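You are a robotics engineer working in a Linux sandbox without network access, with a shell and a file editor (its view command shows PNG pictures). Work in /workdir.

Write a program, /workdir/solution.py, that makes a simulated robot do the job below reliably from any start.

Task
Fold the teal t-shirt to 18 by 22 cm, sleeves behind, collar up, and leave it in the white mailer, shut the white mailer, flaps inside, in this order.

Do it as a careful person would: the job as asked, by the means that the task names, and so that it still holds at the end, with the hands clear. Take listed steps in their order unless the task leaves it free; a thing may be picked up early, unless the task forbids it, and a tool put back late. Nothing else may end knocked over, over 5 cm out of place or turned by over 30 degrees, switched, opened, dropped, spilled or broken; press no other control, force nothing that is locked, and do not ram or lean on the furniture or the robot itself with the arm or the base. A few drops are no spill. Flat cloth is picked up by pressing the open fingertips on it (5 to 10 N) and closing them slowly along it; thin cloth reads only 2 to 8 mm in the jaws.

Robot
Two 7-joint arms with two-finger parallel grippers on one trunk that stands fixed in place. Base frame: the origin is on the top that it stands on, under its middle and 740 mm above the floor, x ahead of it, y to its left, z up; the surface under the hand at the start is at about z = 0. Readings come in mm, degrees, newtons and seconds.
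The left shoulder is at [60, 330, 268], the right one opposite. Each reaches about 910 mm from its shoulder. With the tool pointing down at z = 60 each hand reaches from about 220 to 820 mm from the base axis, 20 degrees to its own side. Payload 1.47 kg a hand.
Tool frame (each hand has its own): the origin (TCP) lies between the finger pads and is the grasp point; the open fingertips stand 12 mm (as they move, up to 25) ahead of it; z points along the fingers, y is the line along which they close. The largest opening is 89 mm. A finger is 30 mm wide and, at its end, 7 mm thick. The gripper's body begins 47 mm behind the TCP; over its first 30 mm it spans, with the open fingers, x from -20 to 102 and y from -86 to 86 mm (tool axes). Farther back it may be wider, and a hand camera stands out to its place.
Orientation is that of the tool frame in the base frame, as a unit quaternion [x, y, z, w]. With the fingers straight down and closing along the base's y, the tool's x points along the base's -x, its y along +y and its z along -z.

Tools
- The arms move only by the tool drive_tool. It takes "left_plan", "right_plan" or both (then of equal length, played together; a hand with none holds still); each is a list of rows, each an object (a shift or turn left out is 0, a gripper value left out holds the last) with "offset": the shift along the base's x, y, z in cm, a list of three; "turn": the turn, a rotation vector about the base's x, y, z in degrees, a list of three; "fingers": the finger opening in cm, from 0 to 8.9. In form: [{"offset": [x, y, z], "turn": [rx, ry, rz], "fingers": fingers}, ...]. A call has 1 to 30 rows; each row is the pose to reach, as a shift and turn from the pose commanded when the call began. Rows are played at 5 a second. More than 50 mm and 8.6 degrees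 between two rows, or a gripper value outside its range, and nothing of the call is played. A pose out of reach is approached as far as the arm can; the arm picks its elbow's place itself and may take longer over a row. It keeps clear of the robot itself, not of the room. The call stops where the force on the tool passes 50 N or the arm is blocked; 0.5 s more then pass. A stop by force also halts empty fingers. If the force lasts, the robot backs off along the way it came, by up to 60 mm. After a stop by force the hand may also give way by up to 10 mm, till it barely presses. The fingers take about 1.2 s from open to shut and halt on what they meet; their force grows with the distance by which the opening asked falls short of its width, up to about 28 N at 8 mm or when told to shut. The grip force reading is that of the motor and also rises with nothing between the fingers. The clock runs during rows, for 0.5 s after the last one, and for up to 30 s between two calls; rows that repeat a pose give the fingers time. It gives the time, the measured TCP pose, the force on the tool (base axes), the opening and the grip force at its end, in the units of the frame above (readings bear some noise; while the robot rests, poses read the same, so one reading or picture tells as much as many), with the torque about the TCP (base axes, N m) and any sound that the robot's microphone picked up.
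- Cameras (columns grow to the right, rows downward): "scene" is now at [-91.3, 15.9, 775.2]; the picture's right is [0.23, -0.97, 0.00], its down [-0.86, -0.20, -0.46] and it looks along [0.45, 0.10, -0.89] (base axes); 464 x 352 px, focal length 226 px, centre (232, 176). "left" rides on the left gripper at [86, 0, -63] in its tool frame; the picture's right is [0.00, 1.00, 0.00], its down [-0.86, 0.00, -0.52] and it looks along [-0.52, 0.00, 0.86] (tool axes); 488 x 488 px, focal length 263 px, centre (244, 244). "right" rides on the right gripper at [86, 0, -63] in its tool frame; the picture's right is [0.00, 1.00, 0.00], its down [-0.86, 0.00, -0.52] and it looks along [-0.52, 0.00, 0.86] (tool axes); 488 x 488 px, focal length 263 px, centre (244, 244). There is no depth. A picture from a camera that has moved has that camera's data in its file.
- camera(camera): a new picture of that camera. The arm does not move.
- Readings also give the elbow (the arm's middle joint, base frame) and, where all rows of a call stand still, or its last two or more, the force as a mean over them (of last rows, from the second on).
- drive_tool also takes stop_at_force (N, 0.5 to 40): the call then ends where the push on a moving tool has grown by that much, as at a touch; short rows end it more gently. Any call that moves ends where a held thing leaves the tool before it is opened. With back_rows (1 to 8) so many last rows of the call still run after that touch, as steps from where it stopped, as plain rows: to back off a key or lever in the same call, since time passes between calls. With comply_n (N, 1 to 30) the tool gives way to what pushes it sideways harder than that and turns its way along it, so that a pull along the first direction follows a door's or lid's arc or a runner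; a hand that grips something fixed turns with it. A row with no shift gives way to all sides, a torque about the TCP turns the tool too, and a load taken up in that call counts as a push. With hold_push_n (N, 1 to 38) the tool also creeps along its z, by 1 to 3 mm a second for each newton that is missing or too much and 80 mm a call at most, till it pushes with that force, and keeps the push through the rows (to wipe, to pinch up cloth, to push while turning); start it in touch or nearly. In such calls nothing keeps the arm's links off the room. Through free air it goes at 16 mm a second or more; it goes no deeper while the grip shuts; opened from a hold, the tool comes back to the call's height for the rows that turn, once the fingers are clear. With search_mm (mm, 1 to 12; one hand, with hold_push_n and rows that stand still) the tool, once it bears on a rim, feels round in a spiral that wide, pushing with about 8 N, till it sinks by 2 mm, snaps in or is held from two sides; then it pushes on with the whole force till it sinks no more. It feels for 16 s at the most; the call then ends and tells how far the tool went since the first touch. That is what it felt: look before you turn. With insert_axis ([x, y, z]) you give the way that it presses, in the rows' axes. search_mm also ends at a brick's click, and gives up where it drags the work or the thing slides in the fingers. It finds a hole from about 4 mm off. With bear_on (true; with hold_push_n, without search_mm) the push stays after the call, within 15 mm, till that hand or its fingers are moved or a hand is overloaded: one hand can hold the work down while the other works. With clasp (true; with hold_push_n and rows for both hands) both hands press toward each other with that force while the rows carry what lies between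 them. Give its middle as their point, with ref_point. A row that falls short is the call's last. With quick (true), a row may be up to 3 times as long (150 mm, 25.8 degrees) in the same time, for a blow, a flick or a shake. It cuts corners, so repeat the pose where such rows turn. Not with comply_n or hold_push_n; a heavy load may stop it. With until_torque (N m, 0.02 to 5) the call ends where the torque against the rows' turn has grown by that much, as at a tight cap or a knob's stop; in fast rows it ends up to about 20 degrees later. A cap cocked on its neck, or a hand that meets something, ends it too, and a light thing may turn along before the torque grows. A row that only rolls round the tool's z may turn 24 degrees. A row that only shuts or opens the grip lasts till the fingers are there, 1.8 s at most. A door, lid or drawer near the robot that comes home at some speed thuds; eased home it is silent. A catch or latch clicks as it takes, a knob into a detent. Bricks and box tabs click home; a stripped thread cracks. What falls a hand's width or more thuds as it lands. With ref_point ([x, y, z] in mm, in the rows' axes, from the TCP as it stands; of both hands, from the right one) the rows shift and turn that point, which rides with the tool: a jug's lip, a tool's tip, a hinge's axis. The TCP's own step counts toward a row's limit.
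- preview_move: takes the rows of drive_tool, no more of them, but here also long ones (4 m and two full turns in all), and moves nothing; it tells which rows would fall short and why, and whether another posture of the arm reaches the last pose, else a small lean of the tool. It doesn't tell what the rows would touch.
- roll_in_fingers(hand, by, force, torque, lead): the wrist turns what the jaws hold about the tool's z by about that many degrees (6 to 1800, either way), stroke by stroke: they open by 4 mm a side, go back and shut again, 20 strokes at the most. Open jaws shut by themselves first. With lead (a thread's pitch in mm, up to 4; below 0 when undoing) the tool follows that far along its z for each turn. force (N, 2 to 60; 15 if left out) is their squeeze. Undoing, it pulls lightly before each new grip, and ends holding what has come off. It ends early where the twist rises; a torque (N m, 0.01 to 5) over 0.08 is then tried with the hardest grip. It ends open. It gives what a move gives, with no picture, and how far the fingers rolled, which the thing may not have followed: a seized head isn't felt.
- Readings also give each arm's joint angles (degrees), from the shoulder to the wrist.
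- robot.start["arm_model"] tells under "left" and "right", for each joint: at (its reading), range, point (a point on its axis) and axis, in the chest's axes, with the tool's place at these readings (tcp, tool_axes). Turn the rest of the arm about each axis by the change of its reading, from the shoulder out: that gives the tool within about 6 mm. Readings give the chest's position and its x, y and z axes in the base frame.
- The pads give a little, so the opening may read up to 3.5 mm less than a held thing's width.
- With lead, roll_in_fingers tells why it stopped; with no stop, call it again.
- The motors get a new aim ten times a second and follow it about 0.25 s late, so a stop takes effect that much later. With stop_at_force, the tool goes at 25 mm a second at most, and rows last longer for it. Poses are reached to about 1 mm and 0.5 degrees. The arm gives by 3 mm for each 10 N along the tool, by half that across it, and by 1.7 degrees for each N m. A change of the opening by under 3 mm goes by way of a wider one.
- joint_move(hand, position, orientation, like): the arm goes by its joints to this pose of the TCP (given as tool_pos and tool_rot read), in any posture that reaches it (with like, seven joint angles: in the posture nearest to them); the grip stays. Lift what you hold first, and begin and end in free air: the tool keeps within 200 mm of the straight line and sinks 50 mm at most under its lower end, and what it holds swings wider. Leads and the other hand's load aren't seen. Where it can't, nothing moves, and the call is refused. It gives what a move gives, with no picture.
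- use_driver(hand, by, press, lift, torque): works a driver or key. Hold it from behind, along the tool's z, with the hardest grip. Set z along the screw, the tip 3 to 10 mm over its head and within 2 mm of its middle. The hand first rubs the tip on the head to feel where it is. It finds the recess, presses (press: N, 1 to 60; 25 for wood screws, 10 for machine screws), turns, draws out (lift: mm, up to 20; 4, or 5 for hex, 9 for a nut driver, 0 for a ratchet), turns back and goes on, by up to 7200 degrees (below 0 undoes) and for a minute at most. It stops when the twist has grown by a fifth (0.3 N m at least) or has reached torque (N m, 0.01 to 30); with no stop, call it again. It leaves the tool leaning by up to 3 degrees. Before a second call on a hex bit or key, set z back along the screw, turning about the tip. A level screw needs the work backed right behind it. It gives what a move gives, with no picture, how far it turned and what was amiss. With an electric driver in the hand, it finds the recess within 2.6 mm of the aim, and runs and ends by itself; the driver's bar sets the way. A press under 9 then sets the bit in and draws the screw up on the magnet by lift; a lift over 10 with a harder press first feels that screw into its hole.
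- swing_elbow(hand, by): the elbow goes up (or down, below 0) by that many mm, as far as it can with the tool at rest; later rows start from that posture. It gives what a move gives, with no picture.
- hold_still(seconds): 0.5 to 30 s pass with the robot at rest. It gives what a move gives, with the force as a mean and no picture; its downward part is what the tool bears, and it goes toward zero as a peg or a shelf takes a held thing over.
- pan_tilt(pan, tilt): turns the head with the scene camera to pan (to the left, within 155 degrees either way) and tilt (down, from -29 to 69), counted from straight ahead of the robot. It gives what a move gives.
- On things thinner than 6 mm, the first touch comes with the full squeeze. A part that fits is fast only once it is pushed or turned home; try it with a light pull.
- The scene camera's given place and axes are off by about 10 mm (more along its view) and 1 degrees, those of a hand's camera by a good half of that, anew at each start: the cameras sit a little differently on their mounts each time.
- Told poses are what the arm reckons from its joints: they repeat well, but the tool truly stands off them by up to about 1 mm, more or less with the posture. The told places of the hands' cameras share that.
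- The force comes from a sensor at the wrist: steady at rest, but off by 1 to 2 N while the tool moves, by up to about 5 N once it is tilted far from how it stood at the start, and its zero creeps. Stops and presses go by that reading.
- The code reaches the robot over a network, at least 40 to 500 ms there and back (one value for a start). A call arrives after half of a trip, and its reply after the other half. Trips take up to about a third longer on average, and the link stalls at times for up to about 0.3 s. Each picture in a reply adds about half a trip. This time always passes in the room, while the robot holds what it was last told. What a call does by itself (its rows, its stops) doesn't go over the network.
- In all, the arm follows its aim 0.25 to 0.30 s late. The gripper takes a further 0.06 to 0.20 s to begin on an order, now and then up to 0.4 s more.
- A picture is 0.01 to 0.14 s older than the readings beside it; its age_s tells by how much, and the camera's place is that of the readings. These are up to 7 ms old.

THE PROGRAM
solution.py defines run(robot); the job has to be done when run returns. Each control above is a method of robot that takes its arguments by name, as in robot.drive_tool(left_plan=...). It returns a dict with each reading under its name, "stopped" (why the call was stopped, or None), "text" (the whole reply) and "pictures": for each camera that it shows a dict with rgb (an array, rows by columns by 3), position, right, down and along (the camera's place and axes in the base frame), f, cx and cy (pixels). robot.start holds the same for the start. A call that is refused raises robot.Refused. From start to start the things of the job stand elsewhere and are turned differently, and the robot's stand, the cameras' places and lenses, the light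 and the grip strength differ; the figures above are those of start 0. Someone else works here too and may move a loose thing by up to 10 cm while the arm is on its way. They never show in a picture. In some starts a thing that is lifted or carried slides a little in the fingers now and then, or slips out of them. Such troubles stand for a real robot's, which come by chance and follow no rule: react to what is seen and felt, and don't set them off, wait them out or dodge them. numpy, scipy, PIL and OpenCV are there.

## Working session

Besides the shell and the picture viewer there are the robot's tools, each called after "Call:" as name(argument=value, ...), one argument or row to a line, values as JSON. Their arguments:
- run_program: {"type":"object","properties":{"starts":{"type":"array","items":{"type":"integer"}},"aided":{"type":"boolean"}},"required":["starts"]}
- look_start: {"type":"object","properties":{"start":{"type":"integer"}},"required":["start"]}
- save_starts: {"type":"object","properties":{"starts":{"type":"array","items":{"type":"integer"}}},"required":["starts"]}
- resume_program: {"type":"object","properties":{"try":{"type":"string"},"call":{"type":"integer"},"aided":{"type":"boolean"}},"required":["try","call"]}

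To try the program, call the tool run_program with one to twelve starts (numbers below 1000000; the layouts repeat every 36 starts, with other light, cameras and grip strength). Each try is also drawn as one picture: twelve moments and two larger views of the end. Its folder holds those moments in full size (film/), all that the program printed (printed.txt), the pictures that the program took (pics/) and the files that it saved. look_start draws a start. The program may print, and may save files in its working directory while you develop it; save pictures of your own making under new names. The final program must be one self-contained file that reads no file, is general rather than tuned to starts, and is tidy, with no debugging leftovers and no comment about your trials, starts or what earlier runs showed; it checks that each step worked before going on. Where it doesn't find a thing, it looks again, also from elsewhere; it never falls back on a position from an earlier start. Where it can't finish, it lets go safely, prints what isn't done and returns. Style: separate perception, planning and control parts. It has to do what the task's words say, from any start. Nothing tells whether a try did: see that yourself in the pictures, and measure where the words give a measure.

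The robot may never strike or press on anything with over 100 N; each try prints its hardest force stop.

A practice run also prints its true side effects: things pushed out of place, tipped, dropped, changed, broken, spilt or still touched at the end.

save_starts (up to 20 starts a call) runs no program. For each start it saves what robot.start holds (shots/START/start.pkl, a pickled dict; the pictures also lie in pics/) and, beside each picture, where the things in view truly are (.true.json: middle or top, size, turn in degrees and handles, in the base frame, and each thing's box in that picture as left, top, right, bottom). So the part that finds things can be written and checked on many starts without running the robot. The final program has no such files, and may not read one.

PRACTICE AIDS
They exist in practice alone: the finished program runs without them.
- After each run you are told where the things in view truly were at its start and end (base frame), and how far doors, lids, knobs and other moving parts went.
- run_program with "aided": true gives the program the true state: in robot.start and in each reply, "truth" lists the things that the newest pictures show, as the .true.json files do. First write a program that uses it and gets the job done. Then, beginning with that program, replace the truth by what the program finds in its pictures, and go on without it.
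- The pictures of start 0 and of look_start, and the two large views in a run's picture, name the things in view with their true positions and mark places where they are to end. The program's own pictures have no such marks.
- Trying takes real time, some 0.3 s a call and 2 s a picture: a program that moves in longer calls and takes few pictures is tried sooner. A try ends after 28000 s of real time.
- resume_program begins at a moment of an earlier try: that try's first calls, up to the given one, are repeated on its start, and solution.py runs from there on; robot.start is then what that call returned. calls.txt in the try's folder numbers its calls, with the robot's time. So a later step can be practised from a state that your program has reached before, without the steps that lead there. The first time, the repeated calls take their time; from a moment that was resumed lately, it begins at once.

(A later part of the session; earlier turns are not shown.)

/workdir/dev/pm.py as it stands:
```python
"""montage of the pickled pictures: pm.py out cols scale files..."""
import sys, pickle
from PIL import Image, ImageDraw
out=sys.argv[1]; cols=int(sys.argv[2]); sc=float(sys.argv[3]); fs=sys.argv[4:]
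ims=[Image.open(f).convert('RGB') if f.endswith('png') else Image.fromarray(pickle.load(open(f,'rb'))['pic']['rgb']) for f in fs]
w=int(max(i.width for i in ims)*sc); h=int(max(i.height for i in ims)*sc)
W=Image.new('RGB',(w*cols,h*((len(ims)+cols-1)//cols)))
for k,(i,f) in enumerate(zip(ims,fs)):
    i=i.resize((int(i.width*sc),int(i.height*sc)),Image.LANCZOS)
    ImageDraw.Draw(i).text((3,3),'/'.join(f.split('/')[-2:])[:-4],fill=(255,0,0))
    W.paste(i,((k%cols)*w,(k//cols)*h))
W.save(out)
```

View /workdir/runs/024_start4/film.png

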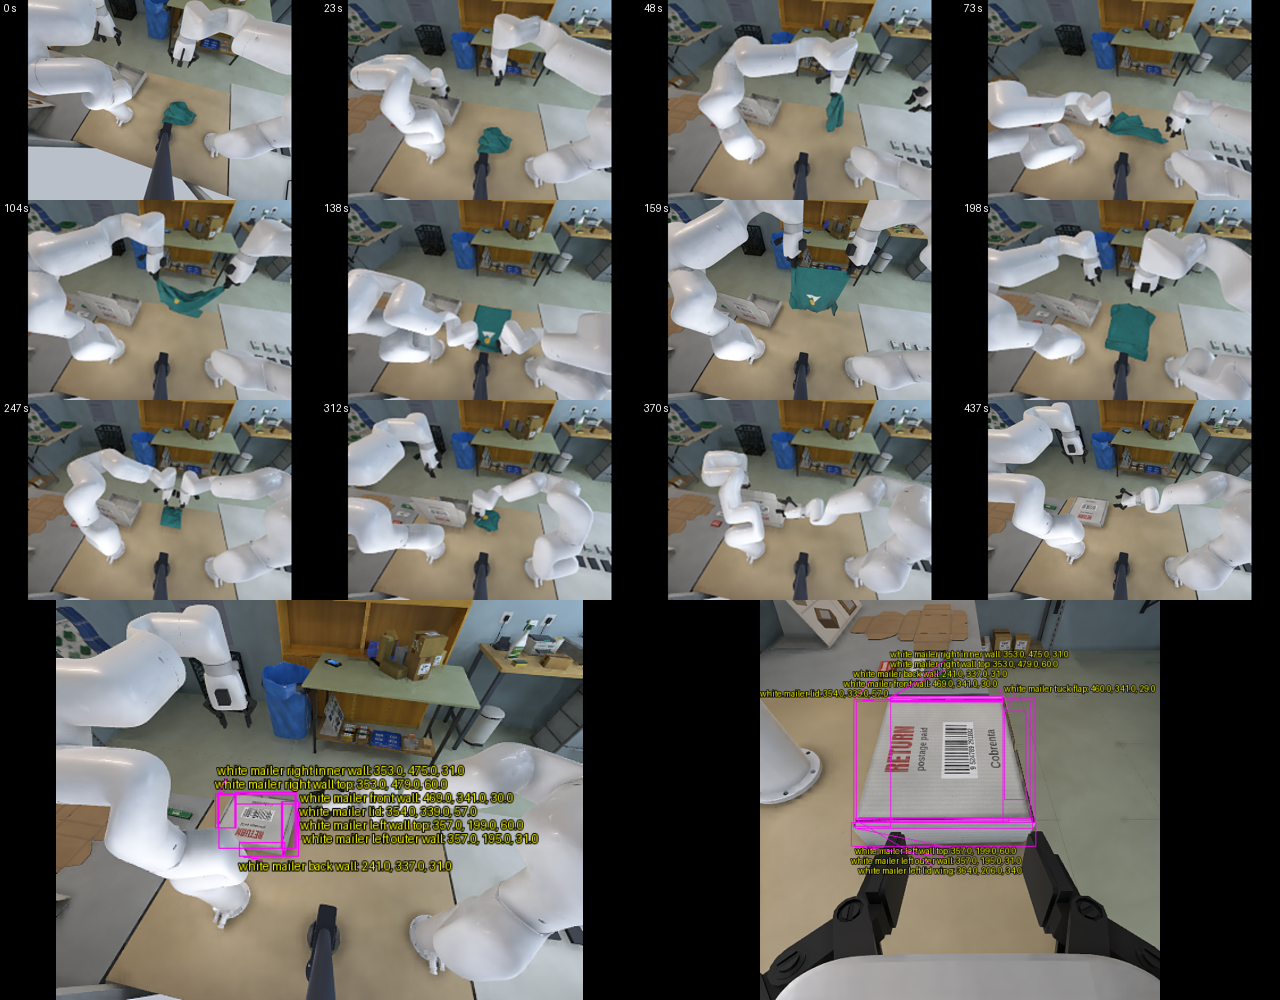

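```bash
cd /workdir && python3 dev/rect.py pics/m.png 5 0.55 runs/024_start4/p*survey.pkl && for s in 4; do grep "PIC\|  =\|SETBACK\|!!" runs/024_start$s/log.txt | sed 's/ box .*//' | cut -c1-150 | awk '/survey/{printf "\n"} {printf "%s ;", $0}'; done
```

```text
PIC 1 left get_ready ;   = fit_mailer 349,445 -8.5 ;PIC 2 left view_mailer ;   = fit_mailer 349,449 -8.5 ;PIC 3 right grip_and_slide ;PIC 4 right grip_and_slide ;   = seen_shift 2.23606797749979 ;PIC 5 left view_mailer ;   = fit_mailer 369,416 -5.0 ;
PIC 6 right survey 160,-46,1|194,-105,1|216,-141,5|112,19,1 neck 178,-169,1 top 73.0 ;   = find_hem False ;   = hem_hold None ;   = fit_lie (None, np.False_) ;PIC 7 right lay_by_tips ;   !! the left forearm leant on something, up to 24 N ;   !! the left forearm leant on something, up to 23 N ;
PIC 8 right survey 220,-304,11|260,-255,13|412,65,7|401,-68,8 neck 245,132,7 top 37.0 left lid wing -1 ;   = find_hem False ;   = hem_hold None ;   = fit_lie (None, np.False_) ;PIC 9 right lay_by_tips left lid wing -1 ;
PIC 10 right survey 226,-384,10|412,-142,17|247,157,17|505,-227,9 neck 422,19,2 top 22.0 lid -2 left lid wing -1 ;   = find_hem False ;   = hem_hold None ;   = fit_lie ('267,-106 131', np.False_) ;
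PIC 11 right survey 477,-193,2|478,104,9|190,86,1|212,-152,21 neck 128,-6,15 top 47.0 lid -2 left lid wing -1 ;   = find_hem 468,-186 468,104 ;   = hem_hold 452,-171 452,89 279 ;PIC 12 scene lay_by_hem left lid wing -1 ;   = shows_print True ;
PIC 13 right survey 152,-163,10|155,122,25|449,130,26|408,-254,10 neck 510,-22,-7 top 28.0 lid -2 left lid wing -1 ;   = refit 359,-17 88 ;   = missing_area 1008 ;   = hem_hold 151,114 141,-145 279 ;PIC 14 scene lay_by_hem left lid wing -1 ;   = shows_print True ;
PIC 15 right survey 72,-145,22|105,136,13|442,122,23|423,-185,3 neck 496,-34,3 top 25.0 lid -2 left lid wing -1 ;   = refit 326,-23 83 ;   = missing_area 2176 ;   = plan_side_fold 100:181/186 140:179/192 220:149/153 300:147/149 360:141/144 end 439 ;
PIC 16 right survey 68,-131,22|104,53,26|438,-14,17|420,-179,2 neck 496,-21,3 top 45.0 lid -2 left lid wing -1 ;   = refit 319,-6 82 ;   = plan_side_fold 100:83/191 140:81/180 220:75/154 300:66/157 360:59/156 end 436 ;
PIC 17 right survey 71,-23,19|101,56,21|436,4,31|432,-45,18 neck 492,-30,3 top 38.0 lid -2 left lid wing -1 ;   = plan_half_fold 100:79/83 140:80/80 220:79/78 300:77/77 360:74/78 end 440 ;
PIC 18 right survey 387,-33,55|426,33,45|415,9,14|413,-44,12 neck 470,-26,3 top 59.0 lid -2 left lid wing -1 ;   = plan_turn_over end 244 w 156 ;
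PIC 19 right survey 295,-67,2|295,65,3|316,11,12|336,-56,14 neck 262,-27,2 top 40.0 lid -2 left lid wing -1 ;   = STACK 181,198 at 355,-19 h6 fill 0.89 True ;PIC 20 left view_mailer lid -2 left lid wing -1 ;   = fit_mailer 364,416 -7.5 ;PIC 21 right grip_and_slide lid -2 left lid wing -1 ;PIC 22 right grip_and_slide lid -1 left lid wing -1 ;   = seen_shift 2.23606797749979 ;PIC 23 left view_mailer left lid wing -1 ;   = fit_mailer 359,325 -0.5 ;PIC 24 left view_mailer left lid wing -1 ;   = fit_mailer 351,324 -0.5 ;PIC 25 left view_mailer left lid wing -1 ;   = fit_mailer 359,326 -0.5 ;
PIC 26 right survey 295,-67,2|295,65,3|316,11,12|336,-56,14 neck 262,-27,2 top 40.0 left lid wing -1 ;   = STACK 182,198 at 355,-19 h7 fill 0.89 True ;PIC 27 left pack left lid wing -1 ;   = fit_mailer 359,326 -0.5 ;PIC 28 left view_mailer left lid wing -1 ;   = fit_mailer 351,330 0.0 ;   = cloth_at_mailer 26992,0 ;   = STACK 201,211 at 340,320 h82 fill 0.90 True ;PIC 29 left view_mailer left lid wing -1 ;   = fit_mailer 359,332 -0.5 ;PIC 30 left view_mailer left lid wing -1 ;   = fit_mailer 350,330 0.0 ;PIC 31 left view_mailer left lid wing -1 ;   = fit_mailer 359,332 0.0 ;PIC 32 left take_lid ;   = fit_mailer 359,334 -0.5 ;PIC 33 left press_home lid 90 tuck flap 103 left lid wing 88 right lid wing 91 ;PIC 34 left press_home lid 90 tuck flap 103 left lid wing 88 right lid wing 91 ;   = seen_shift 0.0 ;
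```

View /workdir/pics/m.png

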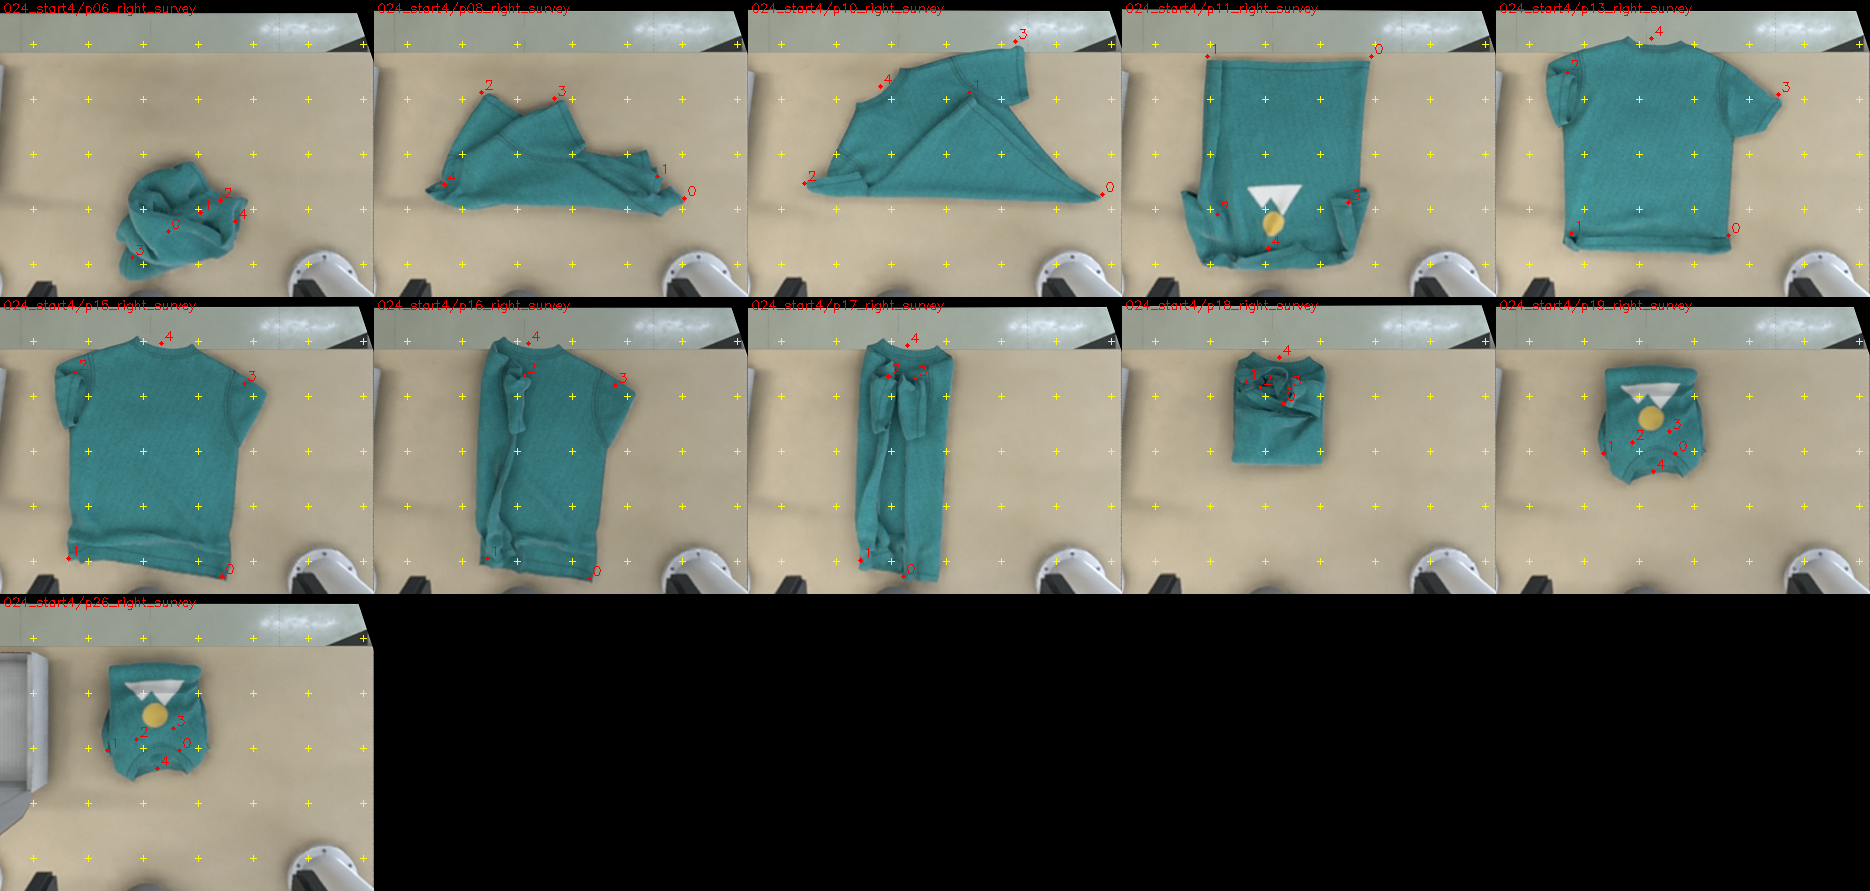

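```bash
cd /workdir && python3 dev/rect.py pics/m.png 6 0.45 runs/024_start6/p*survey.pkl runs/024_start1/p*survey.pkl runs/024_start7/p*survey.pkl && for s in 6 1 7; do echo; echo "=== $s"; grep "PIC\|  =\|SETBACK\|!!" runs/024_start$s/log.txt | sed 's/ box .*//; s/ left lid wing -*[0-9]*//; s/ lid -[0-9]*//' | grep -v "view_mailer\|grip_and_slide\|press_home" | cut -c1-150 | awk '/survey/{printf "\n"} {printf "%s ;", $0}'; done
```

```text
=== 6
PIC 1 left get_ready ;   = fit_mailer 343,386 0.0 ;   = fit_mailer 314,388 0.0 ;   = seen_shift 6.082762530298219 ;   = fit_mailer 360,450 -4.5 ;
PIC 6 right survey 160,-46,1|194,-105,1|216,-141,5|112,19,1 neck 178,-169,1 top 73.0 ;   = find_hem False ;   = hem_hold None ;   = fit_lie (None, np.False_) ;PIC 7 right lay_by_tips ;
PIC 8 right survey 193,-288,7|450,-131,4|226,133,14|389,-61,14 neck 267,143,16 top 44.0 ;   = find_hem 196,-268 444,-118 ;   = hem_hold 202,-247 423,-112 279 ;PIC 9 scene lay_by_hem ;   = shows_print True ;
PIC 10 right survey 140,-175,17|160,115,13|461,149,16|394,-153,16 neck 500,-63,2 top 30.0 ;   = refit 355,-26 88 ;   = missing_area 7280 ;   = hem_hold 151,119 127,-140 279 ;PIC 11 scene lay_by_hem ;   = shows_print True ;
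PIC 12 right survey 144,-172,14|100,108,15|448,157,14|395,-145,16 neck 498,-51,2 top 35.0 ;   = refit 337,-19 92 ;   = missing_area 6880 ;   = hem_hold 121,110 130,-138 269 ;PIC 13 scene lay_by_hem ;   = shows_print True ;
PIC 14 right survey 149,-161,26|116,110,9|465,137,14|393,-163,17 neck 499,-74,2 top 31.0 ;   = refit 340,-32 88 ;   = missing_area 6672 ;   = fit_lie ('315,-54 78', np.False_) ;
PIC 15 right survey 471,-195,2|472,114,13|132,212,2|159,-186,1 neck 48,-37,2 top 22.0 ;   = find_hem 468,-180 472,120 ;   = hem_hold 452,-165 453,108 279 ;PIC 16 scene lay_by_hem ;   = shows_print True ;
PIC 17 right survey 105,-167,19|130,119,18|468,163,17|438,-185,21 neck 511,-44,-18 top 25.0 ;   = refit 341,-21 87 ;   = missing_area 0 ;   = plan_side_fold 100:213/184 140:199/180 220:155/154 300:154/154 360:154/155 end 438 ;
PIC 18 right survey 99,-147,19|121,40,7|448,-42,25|430,-177,21 neck 509,-35,-13 top 33.0 ;   = refit 339,-9 85 ;   = plan_side_fold 100:97/187 140:98/182 220:94/155 300:95/156 360:95/155 end 437 ;
PIC 19 right survey 111,-24,29|122,27,7|450,-41,20|440,15,30 neck 511,-47,-15 top 45.0 ;   = plan_half_fold 100:74/74 140:74/74 220:72/72 300:72/73 360:73/72 end 436 ;
PIC 20 right survey 517,-35,-13|504,11,27|427,-44,10|425,16,19 neck 497,-46,1 top 49.0 ;   = plan_turn_over end 231 w 144 ;
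PIC 21 right survey 284,-34,11|286,3,8|338,-49,28|358,19,9 neck 280,-51,17 top 48.0 ;   = STACK 153,191 at 373,-10 h3 fill 0.95 True ;   = fit_mailer 360,450 -4.5 ;   = seen_shift 4.123105625617661 ;   = fit_mailer 349,325 0.0 ;   = fit_mailer 360,307 0.0 ;   = fit_mailer 349,326 0.0 ;
PIC 28 right survey 284,-34,11|286,3,8|338,-49,28|358,19,9 neck 280,-51,17 top 48.0 ;   = STACK 153,191 at 373,-10 h3 fill 0.95 True ;PIC 29 left pack ;   = fit_mailer 349,326 0.0 ;   = fit_mailer 360,311 0.5 ;   = cloth_at_mailer 22768,0 ;   = STACK 169,211 at 354,306 h83 fill 0.93 True ;   = fit_mailer 349,331 0.5 ;   = fit_mailer 360,311 0.5 ;   = fit_mailer 349,331 0.5 ;PIC 34 left take_lid ;   = fit_mailer 350,334 0.5 ;   = seen_shift 0.0 ;
=== 1
PIC 1 left get_ready ;   = fit_mailer 320,410 -4.5 ;   = fit_mailer 298,404 -4.5 ;   = seen_shift 11.045361017187261 ;   = fit_mailer 354,452 -5.0 ;
PIC 6 right survey 160,-46,1|194,-105,1|216,-141,5|112,19,1 neck 178,-169,1 top 73.0 ;   = find_hem False ;   = hem_hold None ;   = fit_lie (None, np.False_) ;PIC 7 right lay_by_tips ;
PIC 8 right survey 227,-308,9|449,-151,4|363,103,21|421,-56,7 neck 260,142,13 top 31.0 ;   = find_hem 240,-264 450,-138 ;   = hem_hold 223,-276 429,-137 269 ;PIC 9 scene lay_by_hem ;   = shows_print True ;
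PIC 10 right survey 120,-158,24|157,118,12|453,194,8|391,-193,6 neck 499,-59,4 top 26.0 ;   = refit 369,-28 91 ;   = missing_area 9056 ;   = hem_hold 152,111 122,-139 272 ;PIC 11 scene lay_by_hem ;   = shows_print True ;
PIC 12 right survey 99,-167,9|93,114,17|432,204,13|393,-223,8 neck 499,-38,2 top 27.0 ;   = refit 341,-19 91 ;   = missing_area 6080 ;   = hem_hold 120,105 118,-139 265 ;PIC 13 scene lay_by_hem ;   = shows_print True ;
PIC 14 right survey 104,-168,4|136,117,10|457,189,8|394,-205,1 neck 509,-42,-3 top 26.0 ;   = refit 357,-21 87 ;   = missing_area 4224 ;   = fit_lie ('327,9 85', np.False_) ;
PIC 15 right survey 495,-194,2|478,115,4|140,196,7|206,-153,1 neck 59,-51,2 top 26.0 ;   = find_hem 496,-184 480,118 ;   = hem_hold 481,-168 463,103 279 ;PIC 16 scene lay_by_hem ;   = shows_print True ;
PIC 17 right survey 123,-167,25|144,123,21|453,216,9|438,-250,8 neck 512,-25,-24 top 25.0 ;   = refit 351,-14 89 ;   = missing_area 0 ;   = plan_side_fold 100:234/208 140:220/228 220:154/154 300:154/154 360:156/154 end 436 ;
PIC 18 right survey 114,-147,25|133,35,9|442,-57,15|426,-242,8 neck 510,-17,-18 top 26.0 ;   = refit 348,-2 86 ;   = plan_side_fold 100:95/220 140:93/224 220:89/154 300:87/156 360:85/158 end 436 ;
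PIC 19 right survey 118,7,12|125,19,9|442,-40,19|431,57,31 neck 509,-23,-15 top 36.0 ;   = plan_half_fold 100:76/78 140:78/78 220:75/75 300:76/77 360:76/76 end 439 ;
PIC 20 right survey 524,6,-44|525,29,-18|435,-38,15|418,60,24 neck 503,-16,-7 top 36.0 ;   = plan_turn_over end 218 w 157 ;
PIC 21 right survey 276,-14,2|284,27,11|367,-48,13|364,68,17 neck 286,-36,24 top 45.0 ;   = STACK 166,190 at 373,-1 h2 fill 0.92 True ;   = fit_mailer 354,452 -5.0 ;   = seen_shift 10.0 ;   = fit_mailer 344,325 -0.5 ;   = fit_mailer 368,315 -0.5 ;   = fit_mailer 344,324 -0.5 ;
PIC 28 right survey 276,-14,2|284,27,11|367,-48,13|364,68,17 neck 286,-36,24 top 45.0 ;   = STACK 166,190 at 374,-1 h2 fill 0.92 True ;PIC 29 left pack ;   = fit_mailer 344,324 -0.5 ;   = fit_mailer 368,315 -0.5 ;   = cloth_at_mailer 23596,0 ;   = STACK 177,211 at 361,311 h84 fill 0.78 False ;   = fit_mailer 344,325 -0.5 ;   = fit_mailer 368,315 -0.5 ;   = fit_mailer 344,325 -0.5 ;PIC 34 left take_lid ;   = fit_mailer 346,329 -0.5 ;   = seen_shift 0.0 ;
=== 7
PIC 1 left get_ready ;   = fit_mailer 338,329 0.5 ;   = fit_mailer 321,330 0.5 ;   = seen_shift 1.0 ;   = fit_mailer 365,420 -4.5 ;
PIC 6 right survey 160,-96,1|194,-155,1|216,-191,5|112,-31,1 neck 178,-219,1 top 73.0 ;   = find_hem False ;   = hem_hold None ;   = fit_lie (None, np.False_) ;PIC 7 right lay_by_tips ;   !! the left forearm leant on something, up to 16 N ;   !! the left forearm leant on something, up to 21 N ;
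PIC 8 right survey 221,-323,6|464,-201,4|431,151,9|403,-75,11 neck 251,129,9 top 24.0 ;   = find_hem 248,-270 466,-200 ;   = hem_hold 221,-300 447,-189 271 ;PIC 9 scene lay_by_hem ;   = shows_print True ;
PIC 10 right survey 103,-170,19|118,125,12|457,209,7|422,-194,24 neck 512,-33,-22 top 25.0 ;   = refit 338,-23 85 ;   = missing_area 0 ;   = hem_hold 134,115 114,-153 279 ;PIC 11 scene lay_by_hem ;   = shows_print True ;
PIC 12 right survey 126,-172,5|122,133,11|459,213,11|452,-178,24 neck 513,-3,-30 top 35.0 ;   = refit 352,-7 90 ;   = missing_area 0 ;   = plan_side_fold 100:221/201 140:211/195 220:153/153 300:152/152 360:151/151 end 440 ;
PIC 13 right survey 113,-153,8|113,38,19|436,9,36|439,-173,24 neck 512,0,-23 top 44.0 ;   = refit 345,6 89 ;   = plan_side_fold 100:82/206 140:81/199 220:80/156 300:78/154 360:79/154 end 439 ;
PIC 14 right survey 103,-26,14|114,21,19|448,-4,16|438,23,14 neck 514,-34,-20 top 41.0 ;   = plan_half_fold 100:80/83 140:79/79 220:79/78 300:79/80 360:80/80 end 441 ;
PIC 15 right survey 530,-56,-15|524,1,-7|435,1,17|422,29,9 neck 508,-25,-8 top 39.0 ;   = plan_turn_over end 228 w 164 ;
PIC 16 right survey 282,-86,2|274,20,5|337,8,15|368,29,22 neck 266,-22,3 top 40.0 ;   = STACK 185,203 at 366,-19 h7 fill 0.89 True ;   = fit_mailer 364,420 -5.5 ;   = seen_shift 0.0 ;   = fit_mailer 355,323 0.5 ;   = fit_mailer 355,317 0.5 ;   = fit_mailer 355,323 0.5 ;
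PIC 23 right survey 282,-86,2|274,20,5|337,8,15|368,29,22 neck 266,-22,3 top 40.0 ;   = STACK 184,203 at 366,-19 h7 fill 0.89 True ;PIC 24 left pack ;   = fit_mailer 355,323 0.5 ;   = fit_mailer 355,317 0.5 ;   = cloth_at_mailer 26816,0 ;   = STACK 190,223 at 340,308 h80 fill 0.90 True ;   = fit_mailer 355,323 0.5 ;   = fit_mailer 355,317 0.5 ;   = fit_mailer 355,323 1.0 ;PIC 29 left take_lid ;   = fit_mailer 356,325 1.0 ;   = seen_shift 0.0 ;
```

View /workdir/pics/m.png

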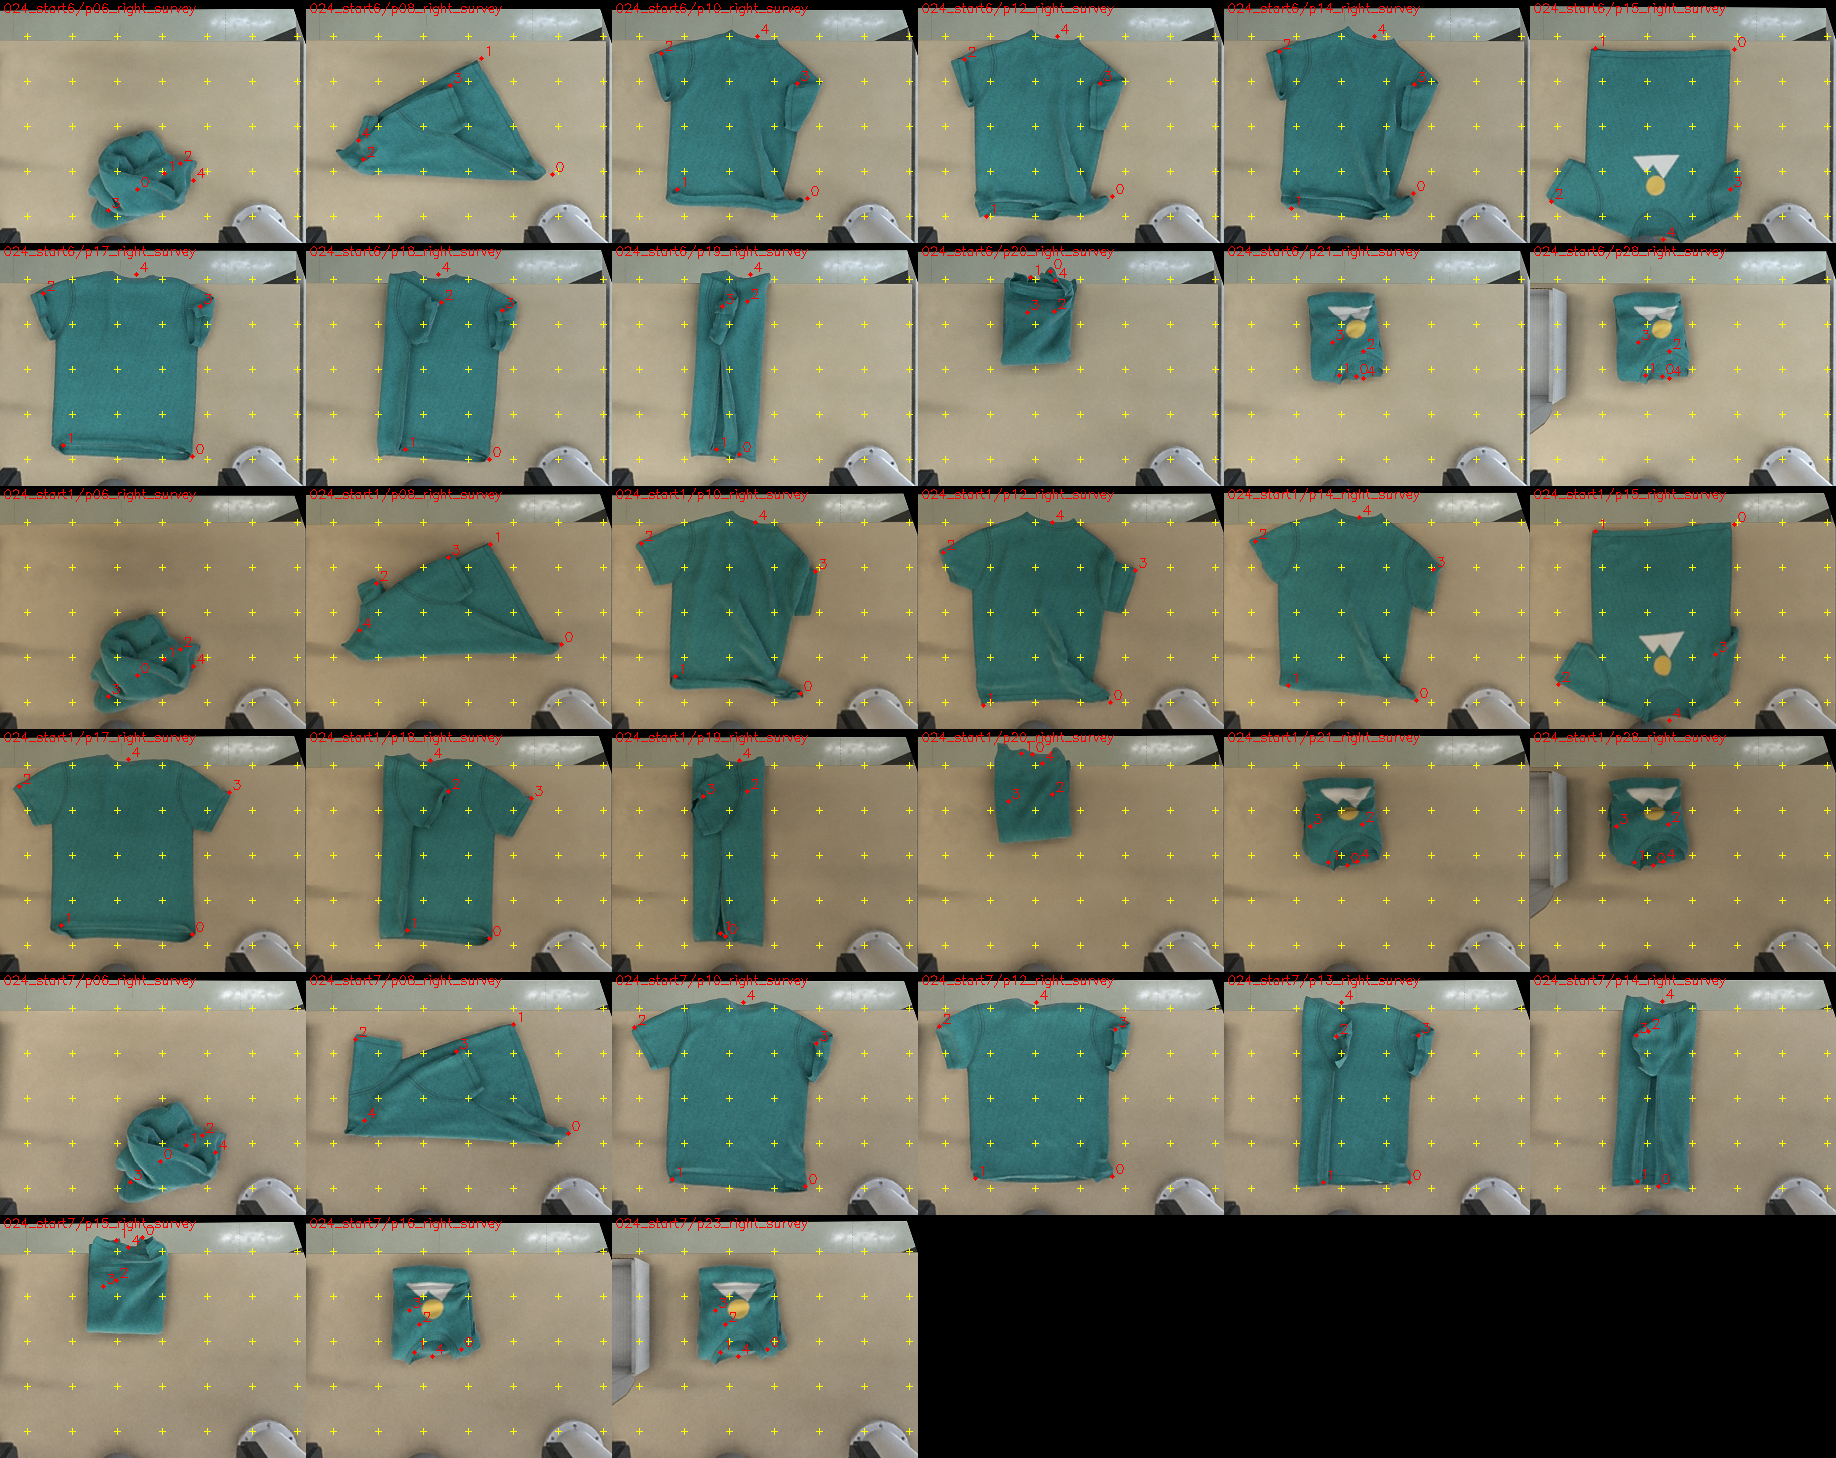

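```bash
cd /workdir && cat dev/inbox.py; python3 dev/pm.py pics/m.png 4 0.95 runs/024_start4/p28*.pkl runs/024_start6/p30*.pkl runs/024_start1/p30*.pkl runs/024_start7/p25*.pkl runs/024_start4/p29*.pkl runs/024_start6/p31*.pkl runs/024_start1/p31*.pkl runs/024_start7/p26*.pkl; grep -B4 -A1 '!!' runs/024_start4/log.txt runs/024_start7/log.txt | cut -c1-200
```

```text
"""rectified view of the shirt in the mailer: inbox.py out files..."""
import sys,pickle,numpy as np,cv2
sys.path.insert(0,'/workdir/dev')
from rect import top
from core import teal,largest
ims=[]
for f in sys.argv[2:]:
    d=pickle.load(open(f,'rb')); p=d['pic']['position']; y=int(round(p[1]/10)*10); sc=1.5
    im=top(d,sc,z=18,x0=210,x1=500,y0=y-170,y1=y+170)
    raw=top({'pic':d['pic']},sc,z=18,x0=210,x1=500,y0=y-170,y1=y+170)
    c=max(cv2.findContours(largest(teal((255*(raw/255.)**1.25).astype(np.uint8))).astype(np.uint8),cv2.RETR_EXTERNAL,cv2.CHAIN_APPROX_NONE)[0],key=len)
    r=cv2.minAreaRect(c); cv2.polylines(im,[cv2.boxPoints(r).astype(np.int32)],True,(255,0,255),1)
    t='%.0f x %.0f fill %.2f'%(*sorted(np.array(r[1])/sc),cv2.contourArea(c)/np.prod(r[1])); print(f,t)
    cv2.putText(im,f.split('/')[-2]+' '+t,(3,14),0,.5,(255,0,0),1); ims.append(im)
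n=min(3,len(ims))
while len(ims)%n: ims.append(ims[0]*0)
cv2.imwrite(sys.argv[1],np.vstack([np.hstack(ims[i:i+n]) for i in range(0,len(ims),n)])[...,::-1])
runs/024_start4/log.txt-pinch<lay_by_tips t60  L 390,199,140 F0,-0,0 o3.9 R 348,-153,29 F-2,0,13 o7.1 real452
runs/024_start4/log.txt-lay_by_tips<spread t64  L 400,110,400 F0,-0,-0 o3.9 R 400,-279,399 F0,0,-0 o6.9 real517
runs/024_start4/log.txt-stretch<lay_by_tips t66 stopped in row 1 (left hand): the force on the tool changed by as much as was asked; the c L 400,133,400 F0,-2,-0 o3.9 R 400,-302,399 F-0,2,-0 o6.9 real
runs/024_start4/log.txt-lay<lay_by_tips t70  L 236,136,41 F0,-0,0 o3.9 R 232,-279,38 F-0,0,0 o6.9 real633
runs/024_start4/log.txt:   !! the left forearm leant on something, up to 24 N
runs/024_start4/log.txt-let_go<lay t73  L 232,140,128 F0,-0,0 o43.9 R 244,-279,128 F-0,-0,0 o43.7 real664
runs/024_start4/log.txt:   !! the left forearm leant on something, up to 23 N
runs/024_start4/log.txt-survey<spread t76  L 420,250,320 F0,-0,-0 o43.9 R 296,-40,404 F-0,0,0 o88.8 real669
--
runs/024_start7/log.txt-pinch<lay_by_tips t70  L 390,200,140 F-0,-0,-0 o4.3 R 340,-159,26 F-0,1,6 o4.3 real451
runs/024_start7/log.txt-lay_by_tips<spread t73  L 400,110,400 F0,-0,-0 o4.3 R 400,-280,400 F0,0,-0 o4.3 real506
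runs/024_start7/log.txt-stretch<lay_by_tips t76 stopped in row 2 (left hand): the force on the tool changed by as much as was asked; the c L 400,144,400 F0,-1,-1 o4.3 R 400,-314,400 F0,1,-0 o4.3 real5
runs/024_start7/log.txt-lay<lay_by_tips t81  L 246,138,40 F0,-0,-0 o4.3 R 244,-303,38 F0,0,-0 o4.3 real597
runs/024_start7/log.txt:   !! the left forearm leant on something, up to 16 N
runs/024_start7/log.txt-let_go<lay t84  L 245,140,128 F0,0,-0 o43.5 R 254,-303,127 F-0,0,0 o43.5 real625
runs/024_start7/log.txt:   !! the left forearm leant on something, up to 21 N
runs/024_start7/log.txt-survey<spread t88  L 420,251,320 F1,-0,-0 o43.5 R 296,-39,403 F0,0,-0 o88.8 real629
```

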